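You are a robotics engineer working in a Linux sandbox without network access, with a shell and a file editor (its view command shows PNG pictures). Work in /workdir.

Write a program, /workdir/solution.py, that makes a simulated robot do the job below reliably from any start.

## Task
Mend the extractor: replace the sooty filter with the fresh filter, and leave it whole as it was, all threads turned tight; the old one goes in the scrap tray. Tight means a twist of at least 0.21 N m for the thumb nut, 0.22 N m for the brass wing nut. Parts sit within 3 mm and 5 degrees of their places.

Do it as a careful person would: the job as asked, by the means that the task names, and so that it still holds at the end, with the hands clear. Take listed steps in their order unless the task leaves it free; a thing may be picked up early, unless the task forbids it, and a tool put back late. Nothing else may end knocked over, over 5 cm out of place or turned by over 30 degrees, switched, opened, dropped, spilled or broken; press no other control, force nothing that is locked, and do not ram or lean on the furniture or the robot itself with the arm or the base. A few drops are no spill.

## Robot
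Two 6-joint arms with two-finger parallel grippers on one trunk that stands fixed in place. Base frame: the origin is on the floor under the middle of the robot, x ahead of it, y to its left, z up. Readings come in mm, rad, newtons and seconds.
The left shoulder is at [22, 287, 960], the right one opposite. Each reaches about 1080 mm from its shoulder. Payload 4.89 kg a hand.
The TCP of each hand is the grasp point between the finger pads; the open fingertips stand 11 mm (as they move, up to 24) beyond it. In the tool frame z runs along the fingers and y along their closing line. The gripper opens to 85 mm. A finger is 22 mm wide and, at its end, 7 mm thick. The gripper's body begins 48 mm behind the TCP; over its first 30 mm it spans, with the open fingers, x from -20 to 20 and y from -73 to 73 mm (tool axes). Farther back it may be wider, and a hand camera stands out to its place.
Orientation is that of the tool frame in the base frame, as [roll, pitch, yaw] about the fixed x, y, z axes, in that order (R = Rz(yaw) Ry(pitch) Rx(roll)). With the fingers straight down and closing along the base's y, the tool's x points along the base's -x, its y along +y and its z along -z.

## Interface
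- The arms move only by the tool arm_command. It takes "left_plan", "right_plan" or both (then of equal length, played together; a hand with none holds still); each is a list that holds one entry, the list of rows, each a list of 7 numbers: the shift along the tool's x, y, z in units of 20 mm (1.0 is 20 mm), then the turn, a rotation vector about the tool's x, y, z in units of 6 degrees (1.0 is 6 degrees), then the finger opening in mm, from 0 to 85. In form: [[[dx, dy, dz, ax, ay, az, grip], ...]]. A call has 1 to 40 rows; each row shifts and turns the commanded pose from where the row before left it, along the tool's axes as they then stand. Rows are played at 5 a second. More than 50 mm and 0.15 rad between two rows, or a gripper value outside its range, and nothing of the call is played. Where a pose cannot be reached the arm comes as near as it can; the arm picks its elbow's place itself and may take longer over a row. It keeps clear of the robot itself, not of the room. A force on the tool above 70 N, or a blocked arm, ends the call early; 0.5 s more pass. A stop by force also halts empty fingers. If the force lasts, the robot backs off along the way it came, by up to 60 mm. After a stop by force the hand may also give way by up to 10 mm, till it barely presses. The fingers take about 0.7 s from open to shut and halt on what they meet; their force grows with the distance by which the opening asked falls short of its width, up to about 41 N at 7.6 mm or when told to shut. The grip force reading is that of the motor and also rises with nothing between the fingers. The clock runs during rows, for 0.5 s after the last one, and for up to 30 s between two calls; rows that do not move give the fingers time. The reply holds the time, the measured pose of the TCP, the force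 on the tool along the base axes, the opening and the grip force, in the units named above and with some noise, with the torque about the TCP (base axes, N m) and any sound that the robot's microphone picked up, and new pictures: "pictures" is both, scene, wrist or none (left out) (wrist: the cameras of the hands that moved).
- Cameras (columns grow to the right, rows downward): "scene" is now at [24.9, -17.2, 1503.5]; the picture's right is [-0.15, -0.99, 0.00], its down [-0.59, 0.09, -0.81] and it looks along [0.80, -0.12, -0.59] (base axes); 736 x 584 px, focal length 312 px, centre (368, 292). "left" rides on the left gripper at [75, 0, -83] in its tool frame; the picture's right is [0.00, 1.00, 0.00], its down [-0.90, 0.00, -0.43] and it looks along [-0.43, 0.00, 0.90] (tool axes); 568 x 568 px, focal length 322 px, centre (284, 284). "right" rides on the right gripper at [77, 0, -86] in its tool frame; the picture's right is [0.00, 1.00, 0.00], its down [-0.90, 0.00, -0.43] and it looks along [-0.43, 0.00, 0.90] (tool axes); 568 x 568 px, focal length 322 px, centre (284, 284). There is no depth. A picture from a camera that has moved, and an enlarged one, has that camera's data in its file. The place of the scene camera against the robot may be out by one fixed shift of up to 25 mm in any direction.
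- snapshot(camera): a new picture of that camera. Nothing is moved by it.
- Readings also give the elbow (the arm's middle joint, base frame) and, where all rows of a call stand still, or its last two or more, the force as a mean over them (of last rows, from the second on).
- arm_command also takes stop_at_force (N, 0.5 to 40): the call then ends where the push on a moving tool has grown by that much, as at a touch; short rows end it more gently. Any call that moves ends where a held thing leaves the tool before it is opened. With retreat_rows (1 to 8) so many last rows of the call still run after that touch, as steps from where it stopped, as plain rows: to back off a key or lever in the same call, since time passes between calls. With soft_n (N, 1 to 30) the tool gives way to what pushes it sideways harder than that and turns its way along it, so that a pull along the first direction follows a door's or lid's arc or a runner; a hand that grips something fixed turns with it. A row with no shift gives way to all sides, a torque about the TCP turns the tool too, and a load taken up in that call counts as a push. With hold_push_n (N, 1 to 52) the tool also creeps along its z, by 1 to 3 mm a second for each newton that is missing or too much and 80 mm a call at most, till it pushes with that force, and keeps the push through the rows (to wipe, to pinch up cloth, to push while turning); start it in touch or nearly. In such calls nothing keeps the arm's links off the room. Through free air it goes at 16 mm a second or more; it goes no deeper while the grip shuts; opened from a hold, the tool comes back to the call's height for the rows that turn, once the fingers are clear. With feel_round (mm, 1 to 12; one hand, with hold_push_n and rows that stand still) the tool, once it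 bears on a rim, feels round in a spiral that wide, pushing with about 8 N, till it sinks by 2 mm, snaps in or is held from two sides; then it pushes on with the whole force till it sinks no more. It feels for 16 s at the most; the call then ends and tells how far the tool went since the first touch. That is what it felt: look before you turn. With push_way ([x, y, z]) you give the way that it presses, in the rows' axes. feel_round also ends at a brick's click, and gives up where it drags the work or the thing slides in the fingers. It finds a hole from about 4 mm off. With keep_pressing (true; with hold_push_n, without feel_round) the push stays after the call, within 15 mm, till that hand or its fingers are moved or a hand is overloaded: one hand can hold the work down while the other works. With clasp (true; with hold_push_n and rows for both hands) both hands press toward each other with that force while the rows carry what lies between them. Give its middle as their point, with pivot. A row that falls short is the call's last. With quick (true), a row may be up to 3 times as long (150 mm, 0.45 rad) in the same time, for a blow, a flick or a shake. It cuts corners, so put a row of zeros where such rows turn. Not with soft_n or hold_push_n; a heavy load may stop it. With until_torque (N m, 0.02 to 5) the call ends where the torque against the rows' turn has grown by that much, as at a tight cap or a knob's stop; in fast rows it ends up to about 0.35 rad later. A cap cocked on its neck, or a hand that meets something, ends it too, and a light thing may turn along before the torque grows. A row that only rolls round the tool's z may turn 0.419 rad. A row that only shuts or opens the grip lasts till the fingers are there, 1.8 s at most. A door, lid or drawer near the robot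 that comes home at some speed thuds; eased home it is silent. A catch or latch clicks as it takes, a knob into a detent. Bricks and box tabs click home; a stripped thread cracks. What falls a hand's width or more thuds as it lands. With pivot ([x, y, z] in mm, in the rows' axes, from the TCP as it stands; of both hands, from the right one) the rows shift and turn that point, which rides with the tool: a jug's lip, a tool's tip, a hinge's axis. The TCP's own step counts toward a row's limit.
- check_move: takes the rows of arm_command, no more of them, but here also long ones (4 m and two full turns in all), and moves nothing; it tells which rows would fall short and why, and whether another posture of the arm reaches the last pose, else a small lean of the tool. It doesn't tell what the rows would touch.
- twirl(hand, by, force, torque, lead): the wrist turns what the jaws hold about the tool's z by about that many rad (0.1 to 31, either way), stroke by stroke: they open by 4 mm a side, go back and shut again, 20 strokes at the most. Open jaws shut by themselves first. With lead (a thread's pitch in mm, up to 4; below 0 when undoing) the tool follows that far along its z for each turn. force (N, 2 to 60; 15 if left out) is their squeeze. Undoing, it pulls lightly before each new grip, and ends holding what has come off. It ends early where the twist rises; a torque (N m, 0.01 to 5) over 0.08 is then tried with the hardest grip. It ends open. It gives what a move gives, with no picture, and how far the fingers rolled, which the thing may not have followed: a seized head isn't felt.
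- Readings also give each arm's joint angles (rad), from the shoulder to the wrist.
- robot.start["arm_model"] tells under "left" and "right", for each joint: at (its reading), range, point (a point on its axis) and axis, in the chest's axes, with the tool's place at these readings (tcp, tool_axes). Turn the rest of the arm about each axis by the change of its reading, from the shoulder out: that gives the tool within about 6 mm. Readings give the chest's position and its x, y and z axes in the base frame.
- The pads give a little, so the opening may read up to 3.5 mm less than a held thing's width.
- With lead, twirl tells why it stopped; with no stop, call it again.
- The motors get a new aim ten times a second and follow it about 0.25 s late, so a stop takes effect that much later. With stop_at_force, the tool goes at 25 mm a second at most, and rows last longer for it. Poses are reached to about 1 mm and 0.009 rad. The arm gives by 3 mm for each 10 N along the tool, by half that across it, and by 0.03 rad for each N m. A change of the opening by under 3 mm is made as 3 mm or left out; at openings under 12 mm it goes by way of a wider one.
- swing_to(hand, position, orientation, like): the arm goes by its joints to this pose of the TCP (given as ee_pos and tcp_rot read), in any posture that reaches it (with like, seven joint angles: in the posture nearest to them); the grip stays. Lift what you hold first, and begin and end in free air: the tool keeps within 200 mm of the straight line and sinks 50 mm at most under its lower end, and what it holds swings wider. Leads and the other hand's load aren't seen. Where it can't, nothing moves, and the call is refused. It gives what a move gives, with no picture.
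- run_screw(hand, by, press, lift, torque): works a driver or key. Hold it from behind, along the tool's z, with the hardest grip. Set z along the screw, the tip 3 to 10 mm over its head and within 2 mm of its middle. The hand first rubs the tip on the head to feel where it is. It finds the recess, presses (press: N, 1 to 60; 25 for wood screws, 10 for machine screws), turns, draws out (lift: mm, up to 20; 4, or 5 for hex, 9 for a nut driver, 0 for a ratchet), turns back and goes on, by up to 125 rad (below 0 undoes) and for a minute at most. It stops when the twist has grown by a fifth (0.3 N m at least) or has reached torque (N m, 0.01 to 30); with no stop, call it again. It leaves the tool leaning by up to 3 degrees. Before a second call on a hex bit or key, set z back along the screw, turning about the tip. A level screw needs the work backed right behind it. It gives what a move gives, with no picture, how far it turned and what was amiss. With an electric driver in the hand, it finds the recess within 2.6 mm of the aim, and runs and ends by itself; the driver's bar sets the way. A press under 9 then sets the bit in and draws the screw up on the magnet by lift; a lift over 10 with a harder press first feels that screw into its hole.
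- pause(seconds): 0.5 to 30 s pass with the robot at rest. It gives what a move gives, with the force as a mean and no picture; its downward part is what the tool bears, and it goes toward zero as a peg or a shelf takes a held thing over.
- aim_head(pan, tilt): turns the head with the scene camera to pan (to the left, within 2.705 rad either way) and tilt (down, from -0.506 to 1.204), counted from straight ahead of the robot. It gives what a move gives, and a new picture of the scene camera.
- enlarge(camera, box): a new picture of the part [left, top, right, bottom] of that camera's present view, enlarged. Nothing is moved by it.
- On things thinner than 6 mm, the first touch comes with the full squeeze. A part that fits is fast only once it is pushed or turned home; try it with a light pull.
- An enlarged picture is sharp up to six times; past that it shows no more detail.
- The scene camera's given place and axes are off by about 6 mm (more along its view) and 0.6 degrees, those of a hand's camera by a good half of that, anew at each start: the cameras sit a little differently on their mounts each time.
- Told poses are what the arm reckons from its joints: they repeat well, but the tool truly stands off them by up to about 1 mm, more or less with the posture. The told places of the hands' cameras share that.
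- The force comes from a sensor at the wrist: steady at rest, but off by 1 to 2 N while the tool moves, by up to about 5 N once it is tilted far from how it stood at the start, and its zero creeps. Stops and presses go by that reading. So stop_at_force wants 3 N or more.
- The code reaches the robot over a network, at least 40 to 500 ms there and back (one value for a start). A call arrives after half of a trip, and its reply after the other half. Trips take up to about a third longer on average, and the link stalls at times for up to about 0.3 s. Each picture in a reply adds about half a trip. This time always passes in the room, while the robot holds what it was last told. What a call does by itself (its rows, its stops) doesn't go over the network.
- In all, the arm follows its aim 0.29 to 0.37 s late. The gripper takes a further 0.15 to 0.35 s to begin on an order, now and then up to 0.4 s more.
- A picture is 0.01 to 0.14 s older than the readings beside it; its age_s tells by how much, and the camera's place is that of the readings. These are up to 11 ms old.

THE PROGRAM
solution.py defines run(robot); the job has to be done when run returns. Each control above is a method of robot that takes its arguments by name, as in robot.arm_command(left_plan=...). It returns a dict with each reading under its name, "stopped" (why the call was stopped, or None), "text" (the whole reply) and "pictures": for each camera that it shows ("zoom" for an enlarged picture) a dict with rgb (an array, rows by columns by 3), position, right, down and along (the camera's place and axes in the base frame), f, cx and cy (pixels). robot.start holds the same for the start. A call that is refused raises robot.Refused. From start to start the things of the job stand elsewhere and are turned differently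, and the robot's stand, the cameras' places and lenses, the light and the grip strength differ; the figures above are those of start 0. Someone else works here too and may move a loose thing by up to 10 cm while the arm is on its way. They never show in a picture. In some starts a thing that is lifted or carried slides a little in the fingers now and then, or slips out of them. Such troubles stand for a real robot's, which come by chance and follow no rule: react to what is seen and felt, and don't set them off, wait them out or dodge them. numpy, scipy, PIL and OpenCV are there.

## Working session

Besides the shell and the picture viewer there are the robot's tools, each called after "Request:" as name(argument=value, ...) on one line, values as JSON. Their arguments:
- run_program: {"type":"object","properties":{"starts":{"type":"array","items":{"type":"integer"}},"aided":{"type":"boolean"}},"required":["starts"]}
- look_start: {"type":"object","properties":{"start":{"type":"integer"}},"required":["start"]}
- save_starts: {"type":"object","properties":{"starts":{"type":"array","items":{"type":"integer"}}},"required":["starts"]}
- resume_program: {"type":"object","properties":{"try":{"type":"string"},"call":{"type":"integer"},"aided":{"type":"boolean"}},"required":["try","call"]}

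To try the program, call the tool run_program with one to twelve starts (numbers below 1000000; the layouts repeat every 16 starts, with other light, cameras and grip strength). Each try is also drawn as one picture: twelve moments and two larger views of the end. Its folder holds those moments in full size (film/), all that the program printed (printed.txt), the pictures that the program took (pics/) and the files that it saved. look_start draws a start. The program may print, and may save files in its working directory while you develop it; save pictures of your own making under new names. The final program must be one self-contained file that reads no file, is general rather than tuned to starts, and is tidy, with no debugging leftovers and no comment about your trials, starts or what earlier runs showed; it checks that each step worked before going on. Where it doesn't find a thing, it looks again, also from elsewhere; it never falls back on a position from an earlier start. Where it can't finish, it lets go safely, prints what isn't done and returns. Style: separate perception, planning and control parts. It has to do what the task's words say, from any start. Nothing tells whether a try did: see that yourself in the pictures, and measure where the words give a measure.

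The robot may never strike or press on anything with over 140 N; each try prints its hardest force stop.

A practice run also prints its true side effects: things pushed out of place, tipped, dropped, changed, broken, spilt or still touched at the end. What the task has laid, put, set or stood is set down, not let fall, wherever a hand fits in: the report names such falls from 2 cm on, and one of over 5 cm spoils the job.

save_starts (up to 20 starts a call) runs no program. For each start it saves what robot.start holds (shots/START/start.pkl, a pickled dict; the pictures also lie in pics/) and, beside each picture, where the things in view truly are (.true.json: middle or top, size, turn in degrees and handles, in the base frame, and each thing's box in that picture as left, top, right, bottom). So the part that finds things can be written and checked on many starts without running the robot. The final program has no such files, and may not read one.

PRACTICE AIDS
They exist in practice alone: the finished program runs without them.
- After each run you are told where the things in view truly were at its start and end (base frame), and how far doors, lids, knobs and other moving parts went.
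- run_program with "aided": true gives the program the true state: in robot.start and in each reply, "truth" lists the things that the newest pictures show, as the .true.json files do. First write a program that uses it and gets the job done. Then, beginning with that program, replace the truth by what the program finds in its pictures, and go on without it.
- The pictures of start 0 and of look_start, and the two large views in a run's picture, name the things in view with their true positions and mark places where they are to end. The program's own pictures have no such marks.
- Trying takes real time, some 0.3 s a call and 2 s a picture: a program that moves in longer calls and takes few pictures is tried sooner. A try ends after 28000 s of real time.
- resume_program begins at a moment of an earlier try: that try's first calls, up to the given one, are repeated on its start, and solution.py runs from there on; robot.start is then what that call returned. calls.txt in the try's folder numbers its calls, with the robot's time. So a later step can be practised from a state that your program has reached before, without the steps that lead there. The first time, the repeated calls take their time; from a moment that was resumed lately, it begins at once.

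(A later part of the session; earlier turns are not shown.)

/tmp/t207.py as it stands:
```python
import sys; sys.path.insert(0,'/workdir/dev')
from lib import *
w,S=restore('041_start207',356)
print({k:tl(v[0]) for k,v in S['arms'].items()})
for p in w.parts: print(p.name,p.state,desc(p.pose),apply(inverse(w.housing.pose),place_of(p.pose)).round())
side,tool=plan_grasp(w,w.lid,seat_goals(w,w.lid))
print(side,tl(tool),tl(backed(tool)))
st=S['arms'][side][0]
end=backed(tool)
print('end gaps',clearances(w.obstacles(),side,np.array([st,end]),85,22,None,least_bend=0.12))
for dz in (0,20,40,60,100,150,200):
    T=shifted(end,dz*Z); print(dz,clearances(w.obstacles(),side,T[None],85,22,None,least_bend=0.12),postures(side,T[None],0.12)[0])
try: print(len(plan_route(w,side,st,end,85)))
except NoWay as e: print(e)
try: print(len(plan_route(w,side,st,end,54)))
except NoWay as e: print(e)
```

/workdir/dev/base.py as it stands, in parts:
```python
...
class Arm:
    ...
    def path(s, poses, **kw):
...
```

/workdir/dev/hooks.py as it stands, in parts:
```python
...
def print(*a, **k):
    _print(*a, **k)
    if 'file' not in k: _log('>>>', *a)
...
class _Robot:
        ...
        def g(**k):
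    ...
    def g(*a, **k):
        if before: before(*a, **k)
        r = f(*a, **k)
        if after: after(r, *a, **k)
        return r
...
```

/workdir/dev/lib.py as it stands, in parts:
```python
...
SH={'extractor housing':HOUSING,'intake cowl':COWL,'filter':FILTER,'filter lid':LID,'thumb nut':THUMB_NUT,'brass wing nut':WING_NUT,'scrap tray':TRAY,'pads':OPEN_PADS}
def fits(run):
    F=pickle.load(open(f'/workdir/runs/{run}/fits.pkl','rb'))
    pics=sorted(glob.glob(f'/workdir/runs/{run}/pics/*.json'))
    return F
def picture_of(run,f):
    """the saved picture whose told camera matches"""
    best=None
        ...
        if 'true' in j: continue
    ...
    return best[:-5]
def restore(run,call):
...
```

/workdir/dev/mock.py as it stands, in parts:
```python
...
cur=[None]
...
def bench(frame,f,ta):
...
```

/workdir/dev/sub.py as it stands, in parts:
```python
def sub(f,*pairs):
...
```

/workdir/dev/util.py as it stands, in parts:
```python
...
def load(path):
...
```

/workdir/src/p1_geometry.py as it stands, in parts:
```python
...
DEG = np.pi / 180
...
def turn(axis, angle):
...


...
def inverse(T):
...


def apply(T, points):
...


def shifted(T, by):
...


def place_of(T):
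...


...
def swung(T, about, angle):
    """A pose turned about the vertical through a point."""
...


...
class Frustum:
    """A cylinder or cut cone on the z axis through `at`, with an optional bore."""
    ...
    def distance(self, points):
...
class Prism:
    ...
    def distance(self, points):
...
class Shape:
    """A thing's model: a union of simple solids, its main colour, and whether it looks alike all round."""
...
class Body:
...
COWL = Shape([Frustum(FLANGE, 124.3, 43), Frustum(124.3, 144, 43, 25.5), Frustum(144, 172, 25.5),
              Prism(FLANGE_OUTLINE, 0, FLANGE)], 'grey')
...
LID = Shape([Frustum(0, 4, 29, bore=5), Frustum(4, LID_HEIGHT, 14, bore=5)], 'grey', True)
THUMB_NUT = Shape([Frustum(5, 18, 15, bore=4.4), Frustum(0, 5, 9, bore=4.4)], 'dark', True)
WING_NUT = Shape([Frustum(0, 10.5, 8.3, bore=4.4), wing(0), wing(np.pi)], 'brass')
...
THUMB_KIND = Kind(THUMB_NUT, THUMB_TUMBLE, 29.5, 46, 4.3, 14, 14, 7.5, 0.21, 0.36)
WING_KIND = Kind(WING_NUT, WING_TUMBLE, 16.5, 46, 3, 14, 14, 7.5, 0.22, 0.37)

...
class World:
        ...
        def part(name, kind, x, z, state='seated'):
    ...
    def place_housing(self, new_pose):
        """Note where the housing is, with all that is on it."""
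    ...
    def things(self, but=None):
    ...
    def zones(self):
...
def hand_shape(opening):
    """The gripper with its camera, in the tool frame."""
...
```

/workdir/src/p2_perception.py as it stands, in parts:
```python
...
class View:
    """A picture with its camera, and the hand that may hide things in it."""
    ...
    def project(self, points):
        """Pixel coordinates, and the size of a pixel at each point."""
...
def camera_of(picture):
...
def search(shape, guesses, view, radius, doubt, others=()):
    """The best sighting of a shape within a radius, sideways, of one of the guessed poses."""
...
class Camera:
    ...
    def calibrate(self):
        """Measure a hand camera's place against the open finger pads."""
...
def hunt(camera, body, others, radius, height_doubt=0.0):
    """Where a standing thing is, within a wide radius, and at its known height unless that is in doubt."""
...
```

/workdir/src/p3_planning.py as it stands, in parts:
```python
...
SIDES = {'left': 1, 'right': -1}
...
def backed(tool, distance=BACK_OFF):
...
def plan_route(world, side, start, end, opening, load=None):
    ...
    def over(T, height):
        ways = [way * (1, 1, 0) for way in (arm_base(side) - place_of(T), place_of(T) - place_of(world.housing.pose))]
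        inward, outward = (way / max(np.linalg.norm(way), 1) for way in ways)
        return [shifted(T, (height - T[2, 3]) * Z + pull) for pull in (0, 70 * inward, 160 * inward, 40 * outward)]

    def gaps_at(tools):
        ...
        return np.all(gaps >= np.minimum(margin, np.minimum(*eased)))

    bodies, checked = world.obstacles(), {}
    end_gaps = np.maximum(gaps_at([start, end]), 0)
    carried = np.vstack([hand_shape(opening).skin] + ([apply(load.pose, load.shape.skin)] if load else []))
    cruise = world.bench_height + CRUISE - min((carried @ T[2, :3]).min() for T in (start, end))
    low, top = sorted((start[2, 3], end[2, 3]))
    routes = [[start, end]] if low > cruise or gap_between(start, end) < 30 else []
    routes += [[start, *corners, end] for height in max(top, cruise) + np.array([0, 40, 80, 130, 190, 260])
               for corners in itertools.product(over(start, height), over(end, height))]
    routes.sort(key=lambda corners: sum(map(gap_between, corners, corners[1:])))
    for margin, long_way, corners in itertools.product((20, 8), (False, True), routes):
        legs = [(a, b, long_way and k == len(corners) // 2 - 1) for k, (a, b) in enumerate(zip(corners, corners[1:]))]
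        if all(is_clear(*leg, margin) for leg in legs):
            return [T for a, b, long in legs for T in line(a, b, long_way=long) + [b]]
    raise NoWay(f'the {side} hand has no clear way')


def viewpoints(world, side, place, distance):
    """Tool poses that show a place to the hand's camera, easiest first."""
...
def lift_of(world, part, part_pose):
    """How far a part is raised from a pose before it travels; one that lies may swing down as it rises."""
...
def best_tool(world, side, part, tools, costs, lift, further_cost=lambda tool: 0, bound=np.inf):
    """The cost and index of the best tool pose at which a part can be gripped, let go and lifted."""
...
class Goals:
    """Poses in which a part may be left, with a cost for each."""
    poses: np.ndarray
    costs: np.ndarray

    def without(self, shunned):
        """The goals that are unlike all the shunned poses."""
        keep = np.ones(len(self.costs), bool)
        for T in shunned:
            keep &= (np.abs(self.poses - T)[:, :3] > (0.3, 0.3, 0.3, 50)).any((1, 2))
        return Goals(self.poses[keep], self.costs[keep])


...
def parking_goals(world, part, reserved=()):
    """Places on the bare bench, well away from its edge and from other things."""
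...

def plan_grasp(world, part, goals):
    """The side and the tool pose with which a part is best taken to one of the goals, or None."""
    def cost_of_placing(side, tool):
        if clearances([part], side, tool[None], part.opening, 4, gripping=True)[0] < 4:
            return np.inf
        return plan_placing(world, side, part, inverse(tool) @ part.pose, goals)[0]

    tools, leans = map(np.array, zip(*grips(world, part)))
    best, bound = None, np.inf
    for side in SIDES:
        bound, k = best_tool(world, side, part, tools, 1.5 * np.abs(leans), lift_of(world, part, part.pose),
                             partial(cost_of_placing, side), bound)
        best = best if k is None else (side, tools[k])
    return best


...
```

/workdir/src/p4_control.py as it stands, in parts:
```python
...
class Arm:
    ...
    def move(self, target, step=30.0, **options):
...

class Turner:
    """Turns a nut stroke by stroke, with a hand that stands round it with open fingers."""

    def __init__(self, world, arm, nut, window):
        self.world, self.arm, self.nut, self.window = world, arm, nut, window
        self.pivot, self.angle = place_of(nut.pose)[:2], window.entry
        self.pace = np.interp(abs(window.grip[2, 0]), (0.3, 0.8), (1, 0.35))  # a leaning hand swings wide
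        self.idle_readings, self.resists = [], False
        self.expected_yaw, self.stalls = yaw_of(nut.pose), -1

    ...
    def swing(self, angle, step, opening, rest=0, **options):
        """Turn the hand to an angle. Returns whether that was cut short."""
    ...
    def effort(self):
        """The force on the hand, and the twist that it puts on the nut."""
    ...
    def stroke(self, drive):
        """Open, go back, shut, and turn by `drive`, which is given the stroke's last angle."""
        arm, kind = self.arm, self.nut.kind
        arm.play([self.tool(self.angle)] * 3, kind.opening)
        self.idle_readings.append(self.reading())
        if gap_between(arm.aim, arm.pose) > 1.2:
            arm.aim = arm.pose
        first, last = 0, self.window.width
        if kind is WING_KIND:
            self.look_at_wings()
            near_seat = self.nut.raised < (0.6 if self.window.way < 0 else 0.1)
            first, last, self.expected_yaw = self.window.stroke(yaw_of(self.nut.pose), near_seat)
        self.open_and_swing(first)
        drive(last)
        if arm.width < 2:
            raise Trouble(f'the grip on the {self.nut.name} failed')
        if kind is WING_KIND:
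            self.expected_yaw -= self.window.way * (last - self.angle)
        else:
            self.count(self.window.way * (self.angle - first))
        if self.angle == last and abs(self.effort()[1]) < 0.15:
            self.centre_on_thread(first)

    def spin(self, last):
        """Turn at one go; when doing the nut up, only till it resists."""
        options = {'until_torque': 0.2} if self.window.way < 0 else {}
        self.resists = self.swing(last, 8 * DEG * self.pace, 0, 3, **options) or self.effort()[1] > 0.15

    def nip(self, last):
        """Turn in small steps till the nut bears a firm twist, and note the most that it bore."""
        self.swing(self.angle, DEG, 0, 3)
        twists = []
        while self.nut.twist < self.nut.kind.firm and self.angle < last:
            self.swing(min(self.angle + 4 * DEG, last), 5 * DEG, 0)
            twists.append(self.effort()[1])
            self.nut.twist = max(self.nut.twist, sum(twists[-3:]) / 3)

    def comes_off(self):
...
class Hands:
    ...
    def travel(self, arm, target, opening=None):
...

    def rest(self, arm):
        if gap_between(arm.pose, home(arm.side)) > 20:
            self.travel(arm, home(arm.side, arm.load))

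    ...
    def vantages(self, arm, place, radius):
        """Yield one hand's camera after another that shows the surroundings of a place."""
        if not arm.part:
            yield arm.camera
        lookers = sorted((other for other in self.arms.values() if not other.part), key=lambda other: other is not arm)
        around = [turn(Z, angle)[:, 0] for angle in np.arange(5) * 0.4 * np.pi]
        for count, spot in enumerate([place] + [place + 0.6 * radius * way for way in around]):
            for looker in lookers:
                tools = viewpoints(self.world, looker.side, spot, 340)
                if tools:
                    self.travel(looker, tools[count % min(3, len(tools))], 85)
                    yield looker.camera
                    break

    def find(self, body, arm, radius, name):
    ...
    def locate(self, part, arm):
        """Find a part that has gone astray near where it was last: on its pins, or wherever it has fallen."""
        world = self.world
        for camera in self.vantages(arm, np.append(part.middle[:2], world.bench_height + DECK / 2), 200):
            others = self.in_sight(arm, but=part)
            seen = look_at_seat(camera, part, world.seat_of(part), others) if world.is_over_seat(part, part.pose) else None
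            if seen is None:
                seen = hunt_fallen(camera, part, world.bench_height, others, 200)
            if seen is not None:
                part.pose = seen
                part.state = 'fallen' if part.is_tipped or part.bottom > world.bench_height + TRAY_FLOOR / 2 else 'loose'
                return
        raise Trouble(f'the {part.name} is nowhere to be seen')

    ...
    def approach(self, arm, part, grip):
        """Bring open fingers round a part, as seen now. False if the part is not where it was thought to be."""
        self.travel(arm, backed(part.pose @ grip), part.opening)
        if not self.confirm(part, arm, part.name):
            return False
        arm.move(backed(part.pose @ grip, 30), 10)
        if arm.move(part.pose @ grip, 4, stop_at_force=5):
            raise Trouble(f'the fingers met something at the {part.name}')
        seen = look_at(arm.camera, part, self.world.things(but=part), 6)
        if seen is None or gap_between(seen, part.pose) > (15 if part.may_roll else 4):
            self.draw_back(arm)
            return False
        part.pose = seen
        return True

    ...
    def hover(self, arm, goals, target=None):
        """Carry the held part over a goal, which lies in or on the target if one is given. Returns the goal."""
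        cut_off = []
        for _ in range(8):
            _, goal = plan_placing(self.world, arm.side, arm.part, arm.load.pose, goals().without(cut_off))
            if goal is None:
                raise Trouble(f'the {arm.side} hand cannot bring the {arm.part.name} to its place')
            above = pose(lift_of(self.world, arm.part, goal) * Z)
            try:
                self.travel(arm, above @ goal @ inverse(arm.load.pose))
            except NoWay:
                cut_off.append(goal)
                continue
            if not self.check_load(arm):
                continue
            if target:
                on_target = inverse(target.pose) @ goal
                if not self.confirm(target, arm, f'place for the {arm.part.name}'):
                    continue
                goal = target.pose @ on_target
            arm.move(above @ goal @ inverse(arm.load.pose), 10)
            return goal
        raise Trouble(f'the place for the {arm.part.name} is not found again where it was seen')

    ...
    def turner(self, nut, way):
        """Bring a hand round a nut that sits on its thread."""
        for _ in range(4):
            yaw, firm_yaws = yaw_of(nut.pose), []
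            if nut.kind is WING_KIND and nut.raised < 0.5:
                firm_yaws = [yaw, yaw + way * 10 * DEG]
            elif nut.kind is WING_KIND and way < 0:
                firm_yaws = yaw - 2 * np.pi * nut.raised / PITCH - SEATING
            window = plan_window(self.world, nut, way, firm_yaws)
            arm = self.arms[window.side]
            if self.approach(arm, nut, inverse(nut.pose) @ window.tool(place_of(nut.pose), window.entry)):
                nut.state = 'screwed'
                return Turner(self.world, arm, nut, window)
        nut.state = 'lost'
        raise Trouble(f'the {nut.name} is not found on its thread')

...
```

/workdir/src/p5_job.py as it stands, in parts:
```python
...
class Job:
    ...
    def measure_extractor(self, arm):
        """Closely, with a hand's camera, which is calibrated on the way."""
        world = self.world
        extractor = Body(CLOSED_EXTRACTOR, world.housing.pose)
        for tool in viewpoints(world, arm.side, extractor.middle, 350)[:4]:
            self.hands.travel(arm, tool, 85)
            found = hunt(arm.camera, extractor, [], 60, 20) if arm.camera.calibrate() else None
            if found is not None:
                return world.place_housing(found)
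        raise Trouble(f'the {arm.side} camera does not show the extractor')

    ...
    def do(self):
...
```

```bash
cd /workdir; for r in runs/037_start* runs/039_start16 runs/040_start26; do echo $r; sed -n '/=== fit lid/,/=== fit cowl/p' $r/log.txt | grep "load\|put_on\|lower\|FEEL\|release\|turner\|approach" | awk '{k=$2; if(k!=p)print; p=k}' | cut -c14-150; done 2>/dev/null | head -90; sed -n '/=== tighten right/,$p' runs/041_start205/log.txt | tail -9 | cut -c1-170
```

```text
runs/037_start1
  look_at<approach filter lid p92 sup 0.72 [ 828.3 -234.8  900.8] y-75 t0 ERR [3.3 0.2 0.8] yaw 0 truetilt 0
  load filter lid p93 sup 0.73 [ 696.5   32.7 1106.9] y-45 t1 ERR [1.6 0.9 1.8] yaw 0 truetilt 1
  look_at<put_on extractor housing p94 sup 0.83 [699.2  33.8 900.7] y-45 t0 ERR [1.2 0.8 1.2] yaw -0 truetilt 0
ower -> 0.3 lat [0.5 0.2] w 26.8
  look_at<release filter lid p95 sup 0.70 [ 700.5   33.9 1061.6] y-45 t0 ERR [2.5 0.9 0.6] yaw 0 truetilt 0
  look_at<approach thumb nut p97 sup 0.83 [ 530.7 -107.2  899.9] y-165 t0 ERR [ 0.7 -0.2 -0.1] yaw 0 truetilt 0
  load thumb nut p98 sup 0.82 [ 700.5   33.4 1105.2] y-150 t1 ERR [ 1.4 -0.5 -0.8] yaw 0 truetilt 1
  look_at<put_on extractor housing p99 sup 0.83 [698.7  32.8 900.4] y-45 t0 ERR [ 0.7 -0.2  0.9] yaw -0 truetilt 0
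ower -> 6.5 lat [0.3 0.4] w 29.9
  look_at<release thumb nut p100 sup 0.86 [ 698.8   32.9 1084.5] y-150 t0 ERR [ 0.8 -0.1 -0.5] yaw 0 truetilt 0
  look_at<approach thumb nut p102 sup 0.82 [ 699.    32.7 1084. ] y-150 t0 ERR [ 1.  -0.3 -1. ] yaw 0 truetilt 0
runs/037_start11
  look_at<approach filter lid p107 sup 0.72 [ 826.4 -276.2  900. ] y-75 t0 ERR [ 1.4 -0.2 -0. ] yaw 0 truetilt 0
  load filter lid p108 sup 0.76 [ 769.2   33.1 1108.2] y-46 t0 ERR [1.3 0.  0.2] yaw 0 truetilt 0
  look_at<put_on extractor housing p109 sup 0.86 [769.5  33.  899.9] y-46 t0 ERR [1.5 1.  0.4] yaw -0 truetilt 0
ower -> -0.0 lat [0.2 0.1] w 27.2
  look_at<release filter lid p110 sup 0.67 [ 769.7   33.3 1061. ] y-46 t0 ERR [1.7 0.3 0. ] yaw 0 truetilt 0
  look_at<approach thumb nut p112 sup 0.81 [ 628.5 -104.7  899.4] y-135 t0 ERR [ 2.5  0.3 -0.6] yaw 0 truetilt 0
  load thumb nut p113 sup 0.82 [ 767.8   34.1 1105.7] y-121 t1 ERR [ 1.9  1.  -0.3] yaw 0 truetilt 1
  look_at<put_on extractor housing p114 sup 0.85 [769.4  33.1 899.8] y-46 t0 ERR [1.4 1.1 0.3] yaw -0 truetilt 0
ower -> 7.0 lat [ 0.9 -0.8] w 30.0
  look_at<release thumb nut p115 sup 0.77 [ 769.    31.8 1084.9] y-121 t0 ERR [ 1.  -0.2 -0.1] yaw 0 truetilt 0
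  look_at<approach thumb nut p117 sup 0.78 [ 770.8   31.1 1083.6] y-121 t0 ERR [ 2.8 -0.9 -1.4] yaw 0 truetilt 0
runs/037_start19
  look_at<approach filter lid p111 sup 0.69 [ 897.3 -269.7  899. ] y-75 t0 ERR [ 2.3  0.3 -1. ] yaw 0 truetilt 0
  load filter lid p112 sup 0.74 [ 769.    32.2 1107.5] y-46 t1 ERR [1.1 0.3 0.5] yaw 0 truetilt 0
  look_at<put_on extractor housing p113 sup 0.81 [769.   32.6 899.4] y-46 t0 ERR [ 1.   0.6 -0.1] yaw 0 truetilt 0
ower -> -0.1 lat [0.2 0.4] w 26.9
  look_at<release filter lid p114 sup 0.63 [ 769.8   32.3 1060.3] y-46 t0 ERR [ 1.8  0.3 -0.7] yaw 0 truetilt 0
  look_at<approach thumb nut p116 sup 0.80 [614.5 -93.3 900. ] y-135 t0 ERR [ 1.5  0.7 -0. ] yaw 0 truetilt 0
  load thumb nut p117 sup 0.80 [ 771.2   33.6 1102.3] y-121 t1 ERR [ 3.   1.5 -1.7] yaw 0 truetilt 0
  look_at<put_on extractor housing p118 sup 0.78 [768.3  31.9 899.4] y-46 t0 ERR [ 0.3 -0.1 -0.1] yaw 0 truetilt 0
ower -> 13.1 lat [-0.2  0.2] w 29.6
EEL moved [ 1.8  1.4 -6.3] w 29.6
  look_at<release thumb nut p119 sup 0.78 [ 769.5   32.7 1084.1] y-121 t0 ERR [ 1.5  0.7 -0.9] yaw 0 truetilt 0
  look_at<approach thumb nut p121 sup 0.78 [ 769.1   31.3 1084. ] y-121 t0 ERR [ 1.1 -0.7 -1. ] yaw 0 truetilt 0
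runs/037_start4
  look_at<approach filter lid p106 sup 0.73 [ 900.3 -204.9  900. ] y-75 t0 ERR [2.3 0.1 0. ] yaw 0 truetilt 0
  load filter lid p107 sup 0.72 [ 767.1   31.3 1107. ] y-46 t1 ERR [1.2 1.4 1. ] yaw 0 truetilt 0
  look_at<put_on extractor housing p108 sup 0.84 [769.9  33.2 900.3] y-45 t0 ERR [0.9 1.2 0.8] yaw -0 truetilt 0
ower -> 0.1 lat [ 0.4 -0. ] w 27.4
  look_at<release filter lid p109 sup 0.67 [ 770.7   34.  1060.5] y-45 t0 ERR [ 1.7  2.  -0.5] yaw 0 truetilt 0
  look_at<approach thumb nut p111 sup 0.80 [598.8 -78.1 900.5] y-135 t0 ERR [0.8 0.9 0.5] yaw 0 truetilt 0
  load thumb nut p112 sup 0.82 [ 770.7   35.3 1105.4] y-120 t1 ERR [ 1.7  1.4 -0.6] yaw 0 truetilt 1
  look_at<put_on extractor housing p113 sup 0.82 [769.8  33.3 900.1] y-45 t0 ERR [0.8 1.3 0.6] yaw -0 truetilt 0
ower -> 7.2 lat [ 0.2 -0.1] w 29.6
  look_at<release thumb nut p114 sup 0.77 [ 769.9   33.7 1084.5] y-120 t0 ERR [ 0.9  1.7 -0.5] yaw 0 truetilt 0
  look_at<approach thumb nut p116 sup 0.78 [ 770.2   31.5 1084.3] y-120 t0 ERR [ 1.2 -0.5 -0.7] yaw 0 truetilt 0
runs/039_start16
  look_at<approach filter lid p95 sup 0.71 [556.3 -94.9 898.7] y-45 t0 ERR [ 1.3  0.1 -1.3] yaw 0 truetilt 0
  load filter lid p96 sup 0.74 [ 697.2  -38.9 1108.5] y-45 t0 ERR [0.2 0.1 0.5] yaw 0 truetilt 0
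  look_at<put_on extractor housing p97 sup 0.88 [697.2 -38.2 900.2] y-45 t0 ERR [-0.8 -0.2  0.7] yaw -0 truetilt 0
  look_at<approach filter lid p100 sup 0.77 [ 698.8  -38.4 1061.3] y-44 t1 ERR [0.8 0.6 0.3] yaw 0 truetilt 0
  load filter lid p101 sup 0.71 [ 697.   -38.1 1106.2] y-45 t1 ERR [ 0.9 -0.2  0.2] yaw 0 truetilt 1
  look_at<put_on extractor housing p102 sup 0.90 [697.1 -38.1 900.1] y-45 t0 ERR [-0.9 -0.1  0.6] yaw -0 truetilt 0
ower -> -0.2 lat [ 0.7 -0.1] w 27.9
  look_at<release filter lid p103 sup 0.77 [ 697.2  -38.3 1061. ] y-45 t0 ERR [ 0.2 -0.3  0. ] yaw 0 truetilt 0
  look_at<approach thumb nut p105 sup 0.83 [429.4 -52.2 899.4] y-135 t0 ERR [ 1.4  0.8 -0.6] yaw 0 truetilt 0
  load thumb nut p106 sup 0.82 [ 697.8  -37.4 1105.7] y-150 t1 ERR [ 1.5  0.6 -1.3] yaw 0 truetilt 1
  look_at<put_on extractor housing p107 sup 0.92 [697.3 -38.3 900.1] y-45 t0 ERR [-0.7 -0.3  0.6] yaw -0 truetilt 0
ower -> 12.5 lat [-0.4 -0.1] w 29.4
EEL moved [ 2.   0.8 -6.5] w 29.4
  look_at<release thumb nut p108 sup 0.87 [ 698.3  -37.7 1084.4] y-150 t0 ERR [ 0.3  0.3 -0.6] yaw 0 truetilt 0
  look_at<approach thumb nut p110 sup 0.85 [ 698.6  -37.4 1084.3] y-150 t0 ERR [ 0.6  0.6 -0.7] yaw 0 truetilt 0
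runs/040_start26
  look_at<approach filter lid p101 sup 0.72 [380.9  -1.7 898.7] y-45 t0 ERR [ 0.9 -1.7 -1.3] yaw 0 truetilt 0
  load filter lid p102 sup 0.75 [ 662.2   -0.1 1107.8] y-30 t1 ERR [ 0.2 -1.  -0.2] yaw 0 truetilt 0
  look_at<put_on extractor housing p103 sup 0.82 [661.2  -3.8 900.3] y-45 t0 ERR [-0.8 -1.8  0.8] yaw 0 truetilt 0
ower -> 29.4 lat [-0.3  0.5] w 27.9
EEL moved [  2.2  -0.1 -30. ] w 27.9
  look_at<release filter lid p104 sup 0.77 [ 661.9   -3.7 1060.4] y-30 t0 ERR [-0.1 -0.7 -0.6] yaw 0 truetilt 0
  look_at<approach thumb nut p106 sup 0.83 [ 550.3 -198.1  899.5] y-165 t0 ERR [ 0.3 -1.1 -0.5] yaw 0 truetilt 0
  load thumb nut p107 sup 0.78 [ 662.    -4.4 1104.2] y-150 t1 ERR [ 1.  -1.2 -0.8] yaw 0 truetilt 1
  look_at<put_on extractor housing p108 sup 0.86 [661.5  -3.9 900. ] y-45 t0 ERR [-0.5 -1.9  0.5] yaw 0 truetilt 0
ower -> 13.3 lat [0.  0.3] w 29.7
EEL moved [ 2.   0.1 -6.3] w 29.7
  look_at<release thumb nut p109 sup 0.84 [ 662.6   -3.6 1084.2] y-150 t0 ERR [ 0.6 -1.6 -0.8] yaw 0 truetilt 0
  look_at<approach thumb nut p111 sup 0.80 [ 663.6   -1.7 1084.3] y-150 t0 ERR [ 1.6  0.3 -0.7] yaw 0 truetilt 0
1567.5 #677   stroke h1.2 a114 w15.6  F [-1.  -0.   0.1] tw 0.01 piv [684.8 -97.6] st 0 p151 sup 0.87 y-120 z980.1 no truth
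1579.0 #681   stroke h0.7 a114 w36.0  F [-0.8 -0.3 -0.1] tw 0.00 piv [684.8 -97.7] st 0 p152 sup 0.85 y102 z980.0 no truth
1590.6 #685   stroke h0.3 a114 w15.9  F [1.  3.2 0.5] tw 0.09 piv [685.  -97.4] st 0 p153 sup 0.87 y-13 z978.4 no truth
1599.2 #691     nips 0:67 4:90 8:101 -> 0.64
1599.2 #691   stroke h0.0 a8 w16.4  F [1.8 2.9 2.1] tw 1.01 piv [685.  -97.4] st 0 p154 sup 0.89 y-121 z978.9 no truth
1605.0 #694 >>> The right wing nut is tight: it bore 0.64 N m.
1605.0 #694 >>> The filter is replaced and the extractor is closed.
1609.7 #695 travel right [ 350. -450. 1260.] h180 l-0 off 1.7
1609.7 #695 >>> END real 2046 pics 154
```

```bash
cd /workdir/dev; cat util.py | head -30; cat > /tmp/t_thumb.py <<'EOF'
import sys; sys.path.insert(0,'/workdir/dev')
from lib import *
import re
runs=[os.path.basename(r) for r in sorted(glob.glob('/workdir/runs/041_start*'))]
variants={'15':THUMB_NUT,'14.8':Shape([Frustum(5, 18, 14.8, bore=4.4), Frustum(0, 5, 9, bore=4.4)], 'dark', True),'14.6':Shape([Frustum(5, 18, 14.6, bore=4.4), Frustum(0, 5, 9, bore=4.4)], 'dark', True),
 '14.8b4':Shape([Frustum(5, 18, 14.8, bore=4.1), Frustum(0, 5, 9, bore=4.1)], 'dark', True)}
for run in runs:
    F=[f for f in fits(run) if f['name']=='thumb nut' and 'load' in f['caller'] and len(f['guesses'])==1]
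    if len(F)<2: continue
    f=F[-1]
    pic=load(picture_of(run,f))
    v=View(pic,f['camera'],Body(hand_shape(round(f['width'])),f['hand']))
    out=[]
    for k,sh in variants.items():
        r=search(sh,f['guesses'],v,6,f['doubt'])
        out.append('%s %.2f %s'%(k,r.support,(r.pose-f['guesses'][0])[:3,3].round(1)))
    print(run[4:],*out)
EOF
OMP_NUM_THREADS=1 python /tmp/t_thumb.py
```

```text
import json, numpy as np, cv2
from PIL import Image
def load(path):
    path=path.replace('.png','')
    d=json.load(open(path+'.json'))
    for k in ('position','right','down','along'): d[k]=np.array(d[k],float)
    d['rgb']=np.array(Image.open(path+'.png').convert('RGB'))
    return d
def bp(p,u,v,z):
    r=p['along']+p['right']*(u-p['cx'])/p['f']+p['down']*(v-p['cy'])/p['f']
    return p['position']+r*(z-p['position'][2])/r[2]
def proj(pic, P):
    d = np.asarray(P, float) - pic['position']
    z = d @ pic['along']
    return np.stack([pic['cx'] + pic['f']*(d @ pic['right'])/z, pic['cy'] + pic['f']*(d @ pic['down'])/z], -1)
def montage(paths,out,cols=3,size=None):
    ims=[(Image.open(p).convert('RGB') if isinstance(p,str) else Image.fromarray(p)) for p in paths]
    if size: ims=[i.resize((size,int(size*i.height/i.width)),Image.LANCZOS) for i in ims]
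    w=max(i.width for i in ims);h=max(i.height for i in ims)
    W=Image.new('RGB',(w*cols,h*((len(ims)+cols-1)//cols)))
    for k,i in enumerate(ims): W.paste(i,((k%cols)*w,(k//cols)*h))
    W.save(out)
start192 15 0.35 [-3.1 -0.4  0.8] 14.8 0.36 [-5.  -2.6  1.6] 14.6 0.35 [-2.  -0.9 -0.7] 14.8b4 0.38 [-5.5 -2.9  1.9]
start194 15 0.50 [-5.8  2.8  2.3] 14.8 0.48 [-6.4  2.3  3.4] 14.6 0.40 [-4.8  2.8 -0.2] 14.8b4 0.49 [-6.4  2.4  3.4]
start195 15 0.28 [ 0.8  4.6 -0. ] 14.8 0.29 [0.8 5.2 0.9] 14.6 0.27 [0.2 5.3 1.4] 14.8b4 0.29 [0.6 4.3 0.1]
start197 15 0.32 [ 5.5 -1.2 -0.8] 14.8 0.33 [ 5.4 -2.9 -0.3] 14.6 0.31 [ 3.7 -1.6  1.2] 14.8b4 0.32 [ 5.5 -2.9 -0.3]
start198 15 0.32 [-5.3 -2.1 -0.3] 14.8 0.33 [-4.8 -1.7 -1. ] 14.6 0.31 [-5.1 -1.7 -0.5] 14.8b4 0.35 [-5.1  0.7 -0.8]
start199 15 0.26 [-0.7  6.   0.8] 14.8 0.28 [-1.6  2.3  0.2] 14.6 0.27 [-2.3  2.5  0.8] 14.8b4 0.27 [-3.3  5.2  2.8]
start200 15 0.33 [-5.8 -3.2  0. ] 14.8 0.30 [-6.5 -3.3  1.5] 14.6 0.27 [-6.5 -2.9  0.8] 14.8b4 0.32 [-6.3 -3.2  0.5]
start201 15 0.35 [-5.2 -1.7  0.2] 14.8 0.36 [-5.5 -2.4  1.1] 14.6 0.35 [-5.9 -2.7  1.8] 14.8b4 0.34 [-5.9 -2.7  1.2]
start202 15 0.27 [-1.   4.7 -2.2] 14.8 0.27 [-1.4  4.9 -1.5] 14.6 0.26 [-1.1  4.4 -2.1] 14.8b4 0.25 [-2.   5.3 -0. ]
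start205 15 0.23 [-3.3  3.4 -1.9] 14.8 0.23 [-3.8  3.6 -1. ] 14.6 0.23 [-3.9  3.8 -0.9] 14.8b4 0.22 [-3.9  3.7 -0.4]
start206 15 0.22 [-2.5  2.3  0.1] 14.8 0.24 [-0.8  2.5 -2.3] 14.6 0.23 [-1.4  2.7 -1.3] 14.8b4 0.20 [-3.  -0.1 -1. ]
```

```bash
cd /workdir; ls runs/041_start192/pics | head -12; ls runs/041_start192/pics | wc -l; ls runs/041_start192/pics | tail -4; cat dev/pm.py
```

```text
000_left.json
000_left.png
000_right.json
000_right.png
000_scene.json
000_scene.png
004_zoom.json
004_zoom.png
005_zoom.json
005_zoom.png
008_zoom.json
008_zoom.png
328
770_zoom.json
770_zoom.png
774_zoom.json
774_zoom.png
import sys,glob; sys.path.insert(0,'/workdir/dev')
from util import montage
fs=sorted(glob.glob(f'/workdir/runs/{sys.argv[1]}/pics/*.png'),key=lambda f:int(f.split('/')[-1].split('_')[0]))
fs=[f for f in fs if not f.split('/')[-1].startswith('000_')]
sel=[fs[int(k)-1] for k in sys.argv[2].split(',')]
print(len(fs),[f.split('/')[-1] for f in sel])
montage(sel,'/tmp/m.png',cols=int(sys.argv[3]) if len(sys.argv)>3 else 3,size=int(sys.argv[4]) if len(sys.argv)>4 else 400)
```

```bash
cd /workdir/dev; cat >> lib.py <<'EOF'
def picture_of(run,f):
    F=fits(run); calls=sorted({g['call'] for g in F})
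    best=None
    for j in sorted(glob.glob(f'/workdir/runs/{run}/pics/*.json')):
        if 'true' in j or '/000_' in j: continue
        d=json.load(open(j)); n=int(os.path.basename(j).split('_')[0])
        e=np.linalg.norm(camera_of(d)[:3,:3]-f['camera'][:3,:3])*100+np.linalg.norm(np.array(d['position'])-f['camera'][:3,3])*0.1
        px=View(dict(d,rgb=np.zeros((10,10,3))),f['camera']).project(apply(f['guesses'][0],SH[f['name']].middle))[0]
        e+=np.linalg.norm(px-284)/300
        if best is None or e<best[0]: best=e,j
    return best[1][:-5]
EOF
OMP_NUM_THREADS=1 python /tmp/t_thumb.py
```

```text
start192 15 0.79 [ 1.   0.2 -2. ] 14.8 0.78 [ 0.2  0.1 -0.9] 14.6 0.76 [-0.6 -0.2  0.3] 14.8b4 0.80 [ 0.1  0.  -0.8]
start194 15 0.81 [ 1.2  0.4 -1.3] 14.8 0.81 [ 0.6  0.5 -0.6] 14.6 0.79 [-0.1  0.1  0.6] 14.8b4 0.78 [ 0.6  0.4 -0.5]
start195 15 0.85 [ 0.3 -0.1 -0.2] 14.8 0.82 [-0.6  0.2  0.6] 14.6 0.81 [-0.5 -0.   0.8] 14.8b4 0.79 [-0.6  0.2  0.7]
start197 15 0.79 [ 1.2  0.3 -1.2] 14.8 0.77 [ 0.5  0.1 -0.1] 14.6 0.73 [-0.1 -0.   0.8] 14.8b4 0.76 [0.4 0.  0. ]
start198 15 0.84 [ 1.4  0.5 -1.2] 14.8 0.78 [ 0.4  0.  -0. ] 14.6 0.77 [-0.4  0.   0.9] 14.8b4 0.82 [ 0.2 -0.   0.1]
start199 15 0.84 [ 0.3 -0.2  0. ] 14.8 0.81 [-0.6 -0.1  0.8] 14.6 0.80 [-1.6  0.4  1.8] 14.8b4 0.80 [-1.   0.1  1.1]
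start200 15 0.78 [ 0.8 -0.  -0.6] 14.8 0.77 [ 0.4  0.1 -0.1] 14.6 0.79 [-0.9 -0.3  1.3] 14.8b4 0.76 [ 0.3  0.1 -0. ]
start201 15 0.85 [ 0.2  0.1 -1.2] 14.8 0.81 [-0.3 -0.3 -0.4] 14.6 0.79 [-1.  -0.3  0.3] 14.8b4 0.77 [-0.4 -0.3 -0.3]
start202 15 0.81 [ 0.3 -0.4 -0.3] 14.8 0.78 [-0.2 -0.1  0.5] 14.6 0.76 [-0.2  0.3  1.1] 14.8b4 0.77 [-0.6  0.1  0.8]
start205 15 0.79 [-0.1  0.  -0.5] 14.8 0.76 [-0.8  0.2  0.4] 14.6 0.79 [-1.7  0.8  1.5] 14.8b4 0.75 [-0.8  0.2  0.5]
start206 15 0.82 [ 1.9 -0.7 -1.6] 14.8 0.78 [ 1.2 -0.5 -0.6] 14.6 0.78 [ 0.1 -0.2  0.5] 14.8b4 0.75 [ 1.2 -0.5 -0.5]
```

```bash
cd /workdir; cat > /tmp/e.py <<'EOF'
import sys; sys.path.insert(0,'/workdir/dev')
from sub import sub
sub('src/p1_geometry.py',
 ("Frustum(5, 18, 15, bore=4.4)","Frustum(5, 18, 14.7, bore=4.4)"),
 ("7.5, 0.22, 0.37)","7.5, 0.22, 0.39)"))
sub('src/p3_planning.py',
 ("""        return [shifted(T, (height - T[2, 3]) * Z + pull) for pull in (0, 70 * inward, 160 * inward, 40 * outward)]
""","""        rise = max(height - T[2, 3], 0) * Z
        return [shifted(T, rise + pull) for pull in (0, 70 * inward, 160 * inward, 40 * outward)]

    def routes_at(heights):
        found = [[start, *corners, end] for height in heights
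                 for corners in itertools.product(over(start, height), over(end, height))]
        return sorted(found, key=lambda corners: sum(map(gap_between, corners, corners[1:])))
"""),
 ("""    routes += [[start, *corners, end] for height in max(top, cruise) + np.array([0, 40, 80, 130, 190, 260])
               for corners in itertools.product(over(start, height), over(end, height))]
    routes.sort(key=lambda corners: sum(map(gap_between, corners, corners[1:])))
""","""    routes += routes_at(max(top, cruise) + np.array([0, 40, 80, 130, 190, 260]))
    routes += routes_at(np.arange(max(low, cruise), top, 40))
"""),
 ("""def plan_grasp(world, part, goals):
""","""def plan_grasp(world, part, goals, shunned=()):
"""),
 ("""    best, bound = None, np.inf
    for side in SIDES:
        bound, k = best_tool(world, side, part, tools, 1.5 * np.abs(leans), lift_of(world, part, part.pose),
                             partial(cost_of_placing, side), bound)
        best = best if k is None else (side, tools[k])
""","""    options, best, bound = Goals(tools, 1.5 * np.abs(leans)).without(shunned), None, np.inf
    for side in SIDES:
        bound, k = best_tool(world, side, part, options.poses, options.costs, lift_of(world, part, part.pose),
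                             partial(cost_of_placing, side), bound)
        best = best if k is None else (side, options.poses[k])
"""),
 ('"""Poses in which a part may be left, with a cost for each."""','"""Poses to choose from, such as those in which a part may be left, with a cost for each."""'),
)
sub('src/p4_control.py',
 ("""        \"\"\"Turn in small steps till the nut bears a firm twist, and note the most that it bore.\"\"\"
        self.swing(self.angle, DEG, 0, 3)
        twists = []
        while self.nut.twist < self.nut.kind.firm and self.angle < last:
            self.swing(min(self.angle + 4 * DEG, last), 5 * DEG, 0)
            twists.append(self.effort()[1])
            self.nut.twist = max(self.nut.twist, sum(twists[-3:]) / 3)
""","""        \"\"\"Turn in small steps till the nut bears a firm twist, and note the most that it surely bore.\"\"\"
        nut, twists = self.nut, []
        self.swing(self.angle, DEG, 0, 3)
        while True:
            twists.append(self.effort()[1])
            nut.twist = max(nut.twist, sum(twists[-3:]) / 3, twists[-1] - TWIST_NOISE)
            if nut.twist >= nut.kind.firm or self.angle >= last:
                return
            self.swing(min(self.angle + 4 * DEG, last), 5 * DEG, 0)
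"""),
 ("""class Turner:
""","""TWIST_NOISE = 0.15  # the most by which a single reading of the twist is off


class Turner:
"""),
 ("abs(self.effort()[1]) < 0.15:","abs(self.effort()[1]) < TWIST_NOISE:"),
 ("or self.effort()[1] > 0.15","or self.effort()[1] > TWIST_NOISE"),
 ("""                tools = viewpoints(self.world, looker.side, spot, 340)
                if tools:
                    self.travel(looker, tools[count % min(3, len(tools))], 85)
                    yield looker.camera
                    break
""","""                tools = viewpoints(self.world, looker.side, spot, 340)[:3]
                if tools and self.gets_to(looker, tools[count % len(tools)], 85):
                    yield looker.camera
                    break
"""),
 ("""    def rest(self, arm):
""","""    def gets_to(self, arm, target, opening=None):
        \"\"\"Travel to a pose, unless there is no clear way to it.\"\"\"
        with suppress(NoWay):
            self.travel(arm, target, opening)
            return True
        return False

    def rest(self, arm):
"""),
 ("""        \"\"\"Bring open fingers round a part, as seen now. False if the part is not where it was thought to be.\"\"\"
        self.travel(arm, backed(part.pose @ grip), part.opening)
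""","""        \"\"\"Bring open fingers from just behind a part round it. False if it is not where it was thought to be.\"\"\"
"""),
 ("""        world = self.world
        for _ in range(5):
            plan = plan_grasp(world, part, goals())
            if plan is None:
                return None
            arm, grip = self.arms[plan[0]], inverse(part.pose) @ plan[1]
            if self.approach(arm, part, grip):
                break
""","""        world, cut_off = self.world, []
        for _ in range(8):
            plan = plan_grasp(world, part, goals(), cut_off)
            if plan is None:
                return None
            arm, grip = self.arms[plan[0]], inverse(part.pose) @ plan[1]
            if not self.gets_to(arm, backed(plan[1]), part.opening):
                cut_off.append(plan[1])
            elif self.approach(arm, part, grip):
                break
"""),
 ("""            try:
                self.travel(arm, above @ goal @ inverse(arm.load.pose))
            except NoWay:
                cut_off.append(goal)
""","""            if not self.gets_to(arm, above @ goal @ inverse(arm.load.pose)):
                cut_off.append(goal)
"""),
 ("""            arm = self.arms[window.side]
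            if self.approach(arm, nut, inverse(nut.pose) @ window.tool(place_of(nut.pose), window.entry)):
                nut.state = 'screwed'
""","""            arm, tool = self.arms[window.side], window.tool(place_of(nut.pose), window.entry)
            self.travel(arm, backed(tool), nut.opening)
            if self.approach(arm, nut, inverse(nut.pose) @ tool):
                arm.move(window.tool(place_of(nut.pose), window.entry), 4)
                nut.state = 'screwed'
"""),
)
sub('src/p5_job.py',
 ("""            self.hands.travel(arm, tool, 85)
            found = hunt(arm.camera, extractor, [], 60, 20) if arm.camera.calibrate() else None
            if found is not None:
                return world.place_housing(found)
""","""            if self.hands.gets_to(arm, tool, 85) and arm.camera.calibrate():
                found = hunt(arm.camera, extractor, [], 60, 20)
                if found is not None:
                    return world.place_housing(found)
"""))
EOF
python /tmp/e.py; OMP_NUM_THREADS=1 python /tmp/t207.py | tail -3
```

```text
200 [22.] [0.81]
28
28
```

```bash
cd /workdir/dev; cat > mc.py <<'EOF'
"""Monte Carlo dry runs on real bench maps with things moved at random"""
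import sys
seeds=eval(sys.argv[1]); sys.argv=sys.argv[:1]
from mock import *
import mock, re
RUNS=[os.path.basename(r) for r in sorted(glob.glob('/workdir/runs/041_start*')+glob.glob('/workdir/runs/037_start*'))]
def run_mc(seed):
    rng=np.random.default_rng(seed); run=RUNS[seed%len(RUNS)]
    first=min(int(re.findall(r'state_(\d+)',f)[0]) for f in glob.glob(f'/workdir/runs/{run}/state_*.pkl'))
    out.clear(); t=time.time()
    job=Job(type('r',(),{'Refused':KeyError})())
    def survey():
        w,_=restore(run,first); job.world=job.hands.world=w
        w.place_housing(swung(shifted(w.housing.pose,rng.normal(size=3)*(2,2,.5)),place_of(w.housing.pose),rng.normal()*DEG))
        job.reserved=[Body(COWL,parking_goals(w,w.cowl).poses[0])]
    job.survey=survey
    ins=job.insist; when=rng.integers(12,size=2); n=[0]
    def disturb(part):
        w=job.world
        loose=[p for p in w.parts if p.state=='loose' and p is not w.old_filter]
        body=part if part.state=='loose' and rng.random()<0.6 else w.tray if w.old_filter.state!='loose' and rng.random()<0.3 else loose[rng.integers(len(loose))] if loose else None
        if body is None: return
        for _ in range(200):
            a=rng.uniform(0,2*np.pi); T=swung(shifted(body.pose,rng.uniform(40,100)*turn(Z,a)[:,0]),place_of(body.pose),0)
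            pts=apply(T,body.shape.skin)
            ab=apply(inverse(w.housing.pose),pts)
            if ab[:,1].min()>-255 and ab[:,0].min()>-310 and ab[:,0].max()<370 and ab[:,1].max()<100 and all(o.distance(pts).min()>8 for o in [*w.things(but=body),*w.zones()]):
                body.pose=T; out.append('{MOVE %s %s}'%(getattr(body,'name','tray')[:7],apply(inverse(w.housing.pose),place_of(T))[:2].round())); return
    def insist(step,part):
        for _ in range((when==n[0]).sum()): disturb(part)
        n[0]+=1
        cur[0]=part; out.append('|'+step.__name__[0]+':'+part.name[:3]); ins(step,part)
    job.insist=insist
    try: job.do()
    except Exception as e:
        import traceback; out.append('<<CRASH %s>>'%traceback.format_exc()[-400:])
    s=' '.join(out)
    flag='FAIL' if 'Stopped' in s or 'CRASH' in s else 'retry' if '<<' in s or 'UNREACH' in s else 'ok'
    print(seed,run[4:],flag,'%.0fs'%(time.time()-t),s if flag!='ok' else '',flush=True)
    if flag=='FAIL':
        w=job.world
        pickle.dump(dict(housing=w.housing.pose,tray=w.tray.pose,rooms=w.bench.rooms,frame=w.bench.frame,parts=[(p.pose,p.state,p.raised,p.twist) for p in w.parts],arms={k:(a.pose,a.part and a.part.name,a.load and a.load.pose) for k,a in job.hands.arms.items()}),open(f'/workdir/runs/mc/state_{seed}.pkl','wb'))
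if __name__=='__main__':
    os.makedirs('/workdir/runs/mc',exist_ok=True)
    for s in seeds: run_mc(s)
EOF
(OMP_NUM_THREADS=1 timeout 560 python mc.py "range(0,200,2)" > /tmp/mc0.txt 2>&1 &) ; OMP_NUM_THREADS=1 timeout 560 python mc.py "range(1,200,2)" > /tmp/mc1.txt 2>&1; cat /tmp/mc0.txt /tmp/mc1.txt | awk '{print $3}' | sort | uniq -c
```

```text
      6 
      3 FAIL
      3 camera.view(place_of(place),
      3 hunt_fallen(camera,
      6 line
      3 object
     52 ok
      2 retry
```

```bash
cat /tmp/mc0.txt /tmp/mc1.txt | grep -v " ok " | cut -c1-1100
```

```text
14 start206 retry 3s |p:rig U(r W64 l-63) r h305 l-63 [-220 -158] {MOVE right w [-183. -215.]} |p:lef U(l W114 l15) l h155 l15 [-200 -138] |p:cow l h165 l22 [   0 -176] |p:thu U(l W180 l-0) <<Trying again: the left hand cannot bring the thumb nut to its place.>> <<Trying again: the left hand cannot bring the thumb nut to its place.>> <<Trying again: the left hand cannot bring the thumb nut to its place.>> <<Trying again: the left hand cannot bring the thumb nut to its place.>> <<Trying again: the left hand cannot bring the thumb nut to its place.>> <<Trying again: the left hand cannot bring the thumb nut to its place.>> <<Trying again: the left hand cannot bring the thumb nut to its place.>>
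18 start19 FAIL 8s |p:rig U(r W56 l-63) r h125 l-63 [  55 -201] |p:lef U(l W114 l15) l h155 l15 [  38 -141] |p:cow l h150 l30 [-144 -174] |p:thu U(l W180 l8) l h155 l8 [  -4 -199] {MOVE cowl [-110. -135.]} |p:lid r h180 l15 [ 276 -189] |s:soo l h166 l15 [-210    4] |f:fre r h212 l22  |f:lid r h212 l15  |t:thu l h152 l8  T(l W180 l8 a-11 hold38) |f:cow l h152 l30  {MOVE left wi [ 11. -94.]} |t:lef <<Trying again: no hand could take the left wing nut straight to its place.>> <<CRASH ^^^^^^^^^^^^^^^^^^^^^^^^^^^^^^^^^^^^^^^^^^^^^^^^^^^^^^^^^^^^^^^^^^^^^^^^
  File "/workdir/src/p4_control.py", line 288, in locate
    seen = hunt_fallen(camera, part, world.bench_height, others, 200)
  File "/workdir/src/p2_perception.py", line 336, in hunt_fallen
    view = camera.view(place_of(place), radius + shape.size)
           ^^^^^^^^^^^
AttributeError: 'c' object has no attribute 'view'
>>
28 start202 FAIL 7s |p:rig U(r W106 l15) r h215 l15 [-161 -159] |p:lef U(l W114 l15) l h155 l15 [-241 -139] |p:cow r h210 l22 [ 219 -181] |p:thu U(r W180 l-0) r h215 l-0 [ -82 -199] |p:lid r h180 l-0 [219 -81] |s:soo l h165 l8 [-214    1] |f:fre r h211 l-0  {MOVE lid [260. -97.]} |f:lid <<Trying again: no hand could take the lid straight to its place.>> <<CRASH ^^^^^^^^^^^^^^^^^^^^^^^^^^^^^^^^^^^^^^^^^^^^^^^^^^^^^^^^^^^^^^^^^^^^^^^^
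  File "/workdir/src/p4_control.py", line 288, in locate
    seen = hunt_fallen(camera, part, world.bench_height, others, 200)
  File "/workdir/src/p2_perception.py", line 336, in hunt_fallen
    view = camera.view(place_of(place), radius + shape.size)
           ^^^^^^^^^^^
AttributeError: 'c' object has no attribute 'view'
>>
30 start206 retry 3s |p:rig U(r W64 l-63) r h305 l-63 [-222 -161] {MOVE right w [-216.  -97.]} |p:lef U(l W114 l15) l h155 l15 [-221 -201] {MOVE right w [-153.  -86.]} |p:cow l h165 l22 [  -2 -180] |p:thu U(l W180 l-0) <<Trying again: the left hand cannot bring the thumb nut to its place.>> <<Trying again: the left hand cannot bring the thumb nut to its place.>> <<Trying again: the left hand cannot bring the thumb nut to its place.>> <<Trying again: the left hand cannot bring the thumb nut to its place.>> <<Trying again: the left hand cannot bring the thumb nut to its place.>> <<Trying again: the left hand cannot bring the thumb nut to its place.>> <<Trying again: the left hand cannot bring the thumb nut to its place.>>
54 start195 FAIL 15s |p:rig U(r W60 l-63) r h125 l-63 [  64 -201] |p:lef U(l W114 l15) l h155 l15 [  23 -141] {MOVE right w [  61. -105.]} |p:cow l h165 l30 [-156 -183] {MOVE cowl [-162. -133.]} |p:thu U(l W180 l8) l h155 l8 [  84 -201] |p:lid r h180 l15 [ 284 -179] |s:soo l h165 l15 [-211   -3] |f:fre r h210 l22  |f:lid r h210 l15  |t:thu l h165 l8  T(l W180 l8 a156 hold51) |f:cow l h150 l30  |t:lef l h163 l15  T(l W114 l15 a107 hold34) |t:rig <<Trying again: no hand could take the right wing nut straight to its place.>> <<CRASH ^^^^^^^^^^^^^^^^^^^^^^^^^^^^^^^^^^^^^^^^^^^^^^^^^^^^^^^^^^^^^^^^^^^^^^^^
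  File "/workdir/src/p4_control.py", line 288, in locate
    seen = hunt_fallen(camera, part, world.bench_height, others, 200)
  File "/workdir/src/p2_perception.py", line 336, in hunt_fallen
    view = camera.view(place_of(place), radius + shape.size)
           ^^^^^^^^^^^
AttributeError: 'c' object has no attribute 'view'
>>
```

```bash
cd /workdir; for r in runs/041_start* runs/037_start*; do echo "$r: $(sed -n '/=== park right/,$p' $r/log.txt | grep 'LOCATED\|hunt<\|>>> Try' | cut -c1-130 | head -3 | tr '\n' ';')"; done
```

```text
runs/041_start192: 
runs/041_start194: 
runs/041_start195: 
runs/041_start197: 1462.0 #603 LOCATED right wing nut loose p134 [420.7  83.1 899.6] y48 t0 ab [-282. -111.   11.] none 0.79 0.34 0.37 0.41 0.39;
runs/041_start198: 
runs/041_start199: 
runs/041_start200: 
runs/041_start201: 
runs/041_start202: 
runs/041_start205: 1391.6 #606 >>> Trying again: row 1 steps farther than a row can; nothing moved.;
runs/041_start206: 
runs/041_start207:  769.2 #312 >>> Trying again: the right hand has no clear way.; 864.5 #356 >>> Trying again: the right hand has no clear way.; 864.5 #356 >>> Trying again: the right hand has no clear way.;
runs/037_start1:  293.6 #135 >>> Trying again: the right wing nut slipped out of the fingers.; 297.6 #139    hunt<locate brass wing nut p44 sup 0.79 [ 716.6 -263.9  900.2] y-143 t0 ERR [2.6 0.1 0.7] yaw 0 truetilt 0;1151.8 #486 >>> Trying again: the cowl did not stay where it was put.;
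runs/037_start11: 
runs/037_start19: 1145.2 #418    hunt<find filter lid p109 sup 0.67 [ 898.3 -269.6  898.6] y-75 t0 ERR [ 3.3  0.4 -1.4] yaw 0 truetilt 0;
runs/037_start4: 
```

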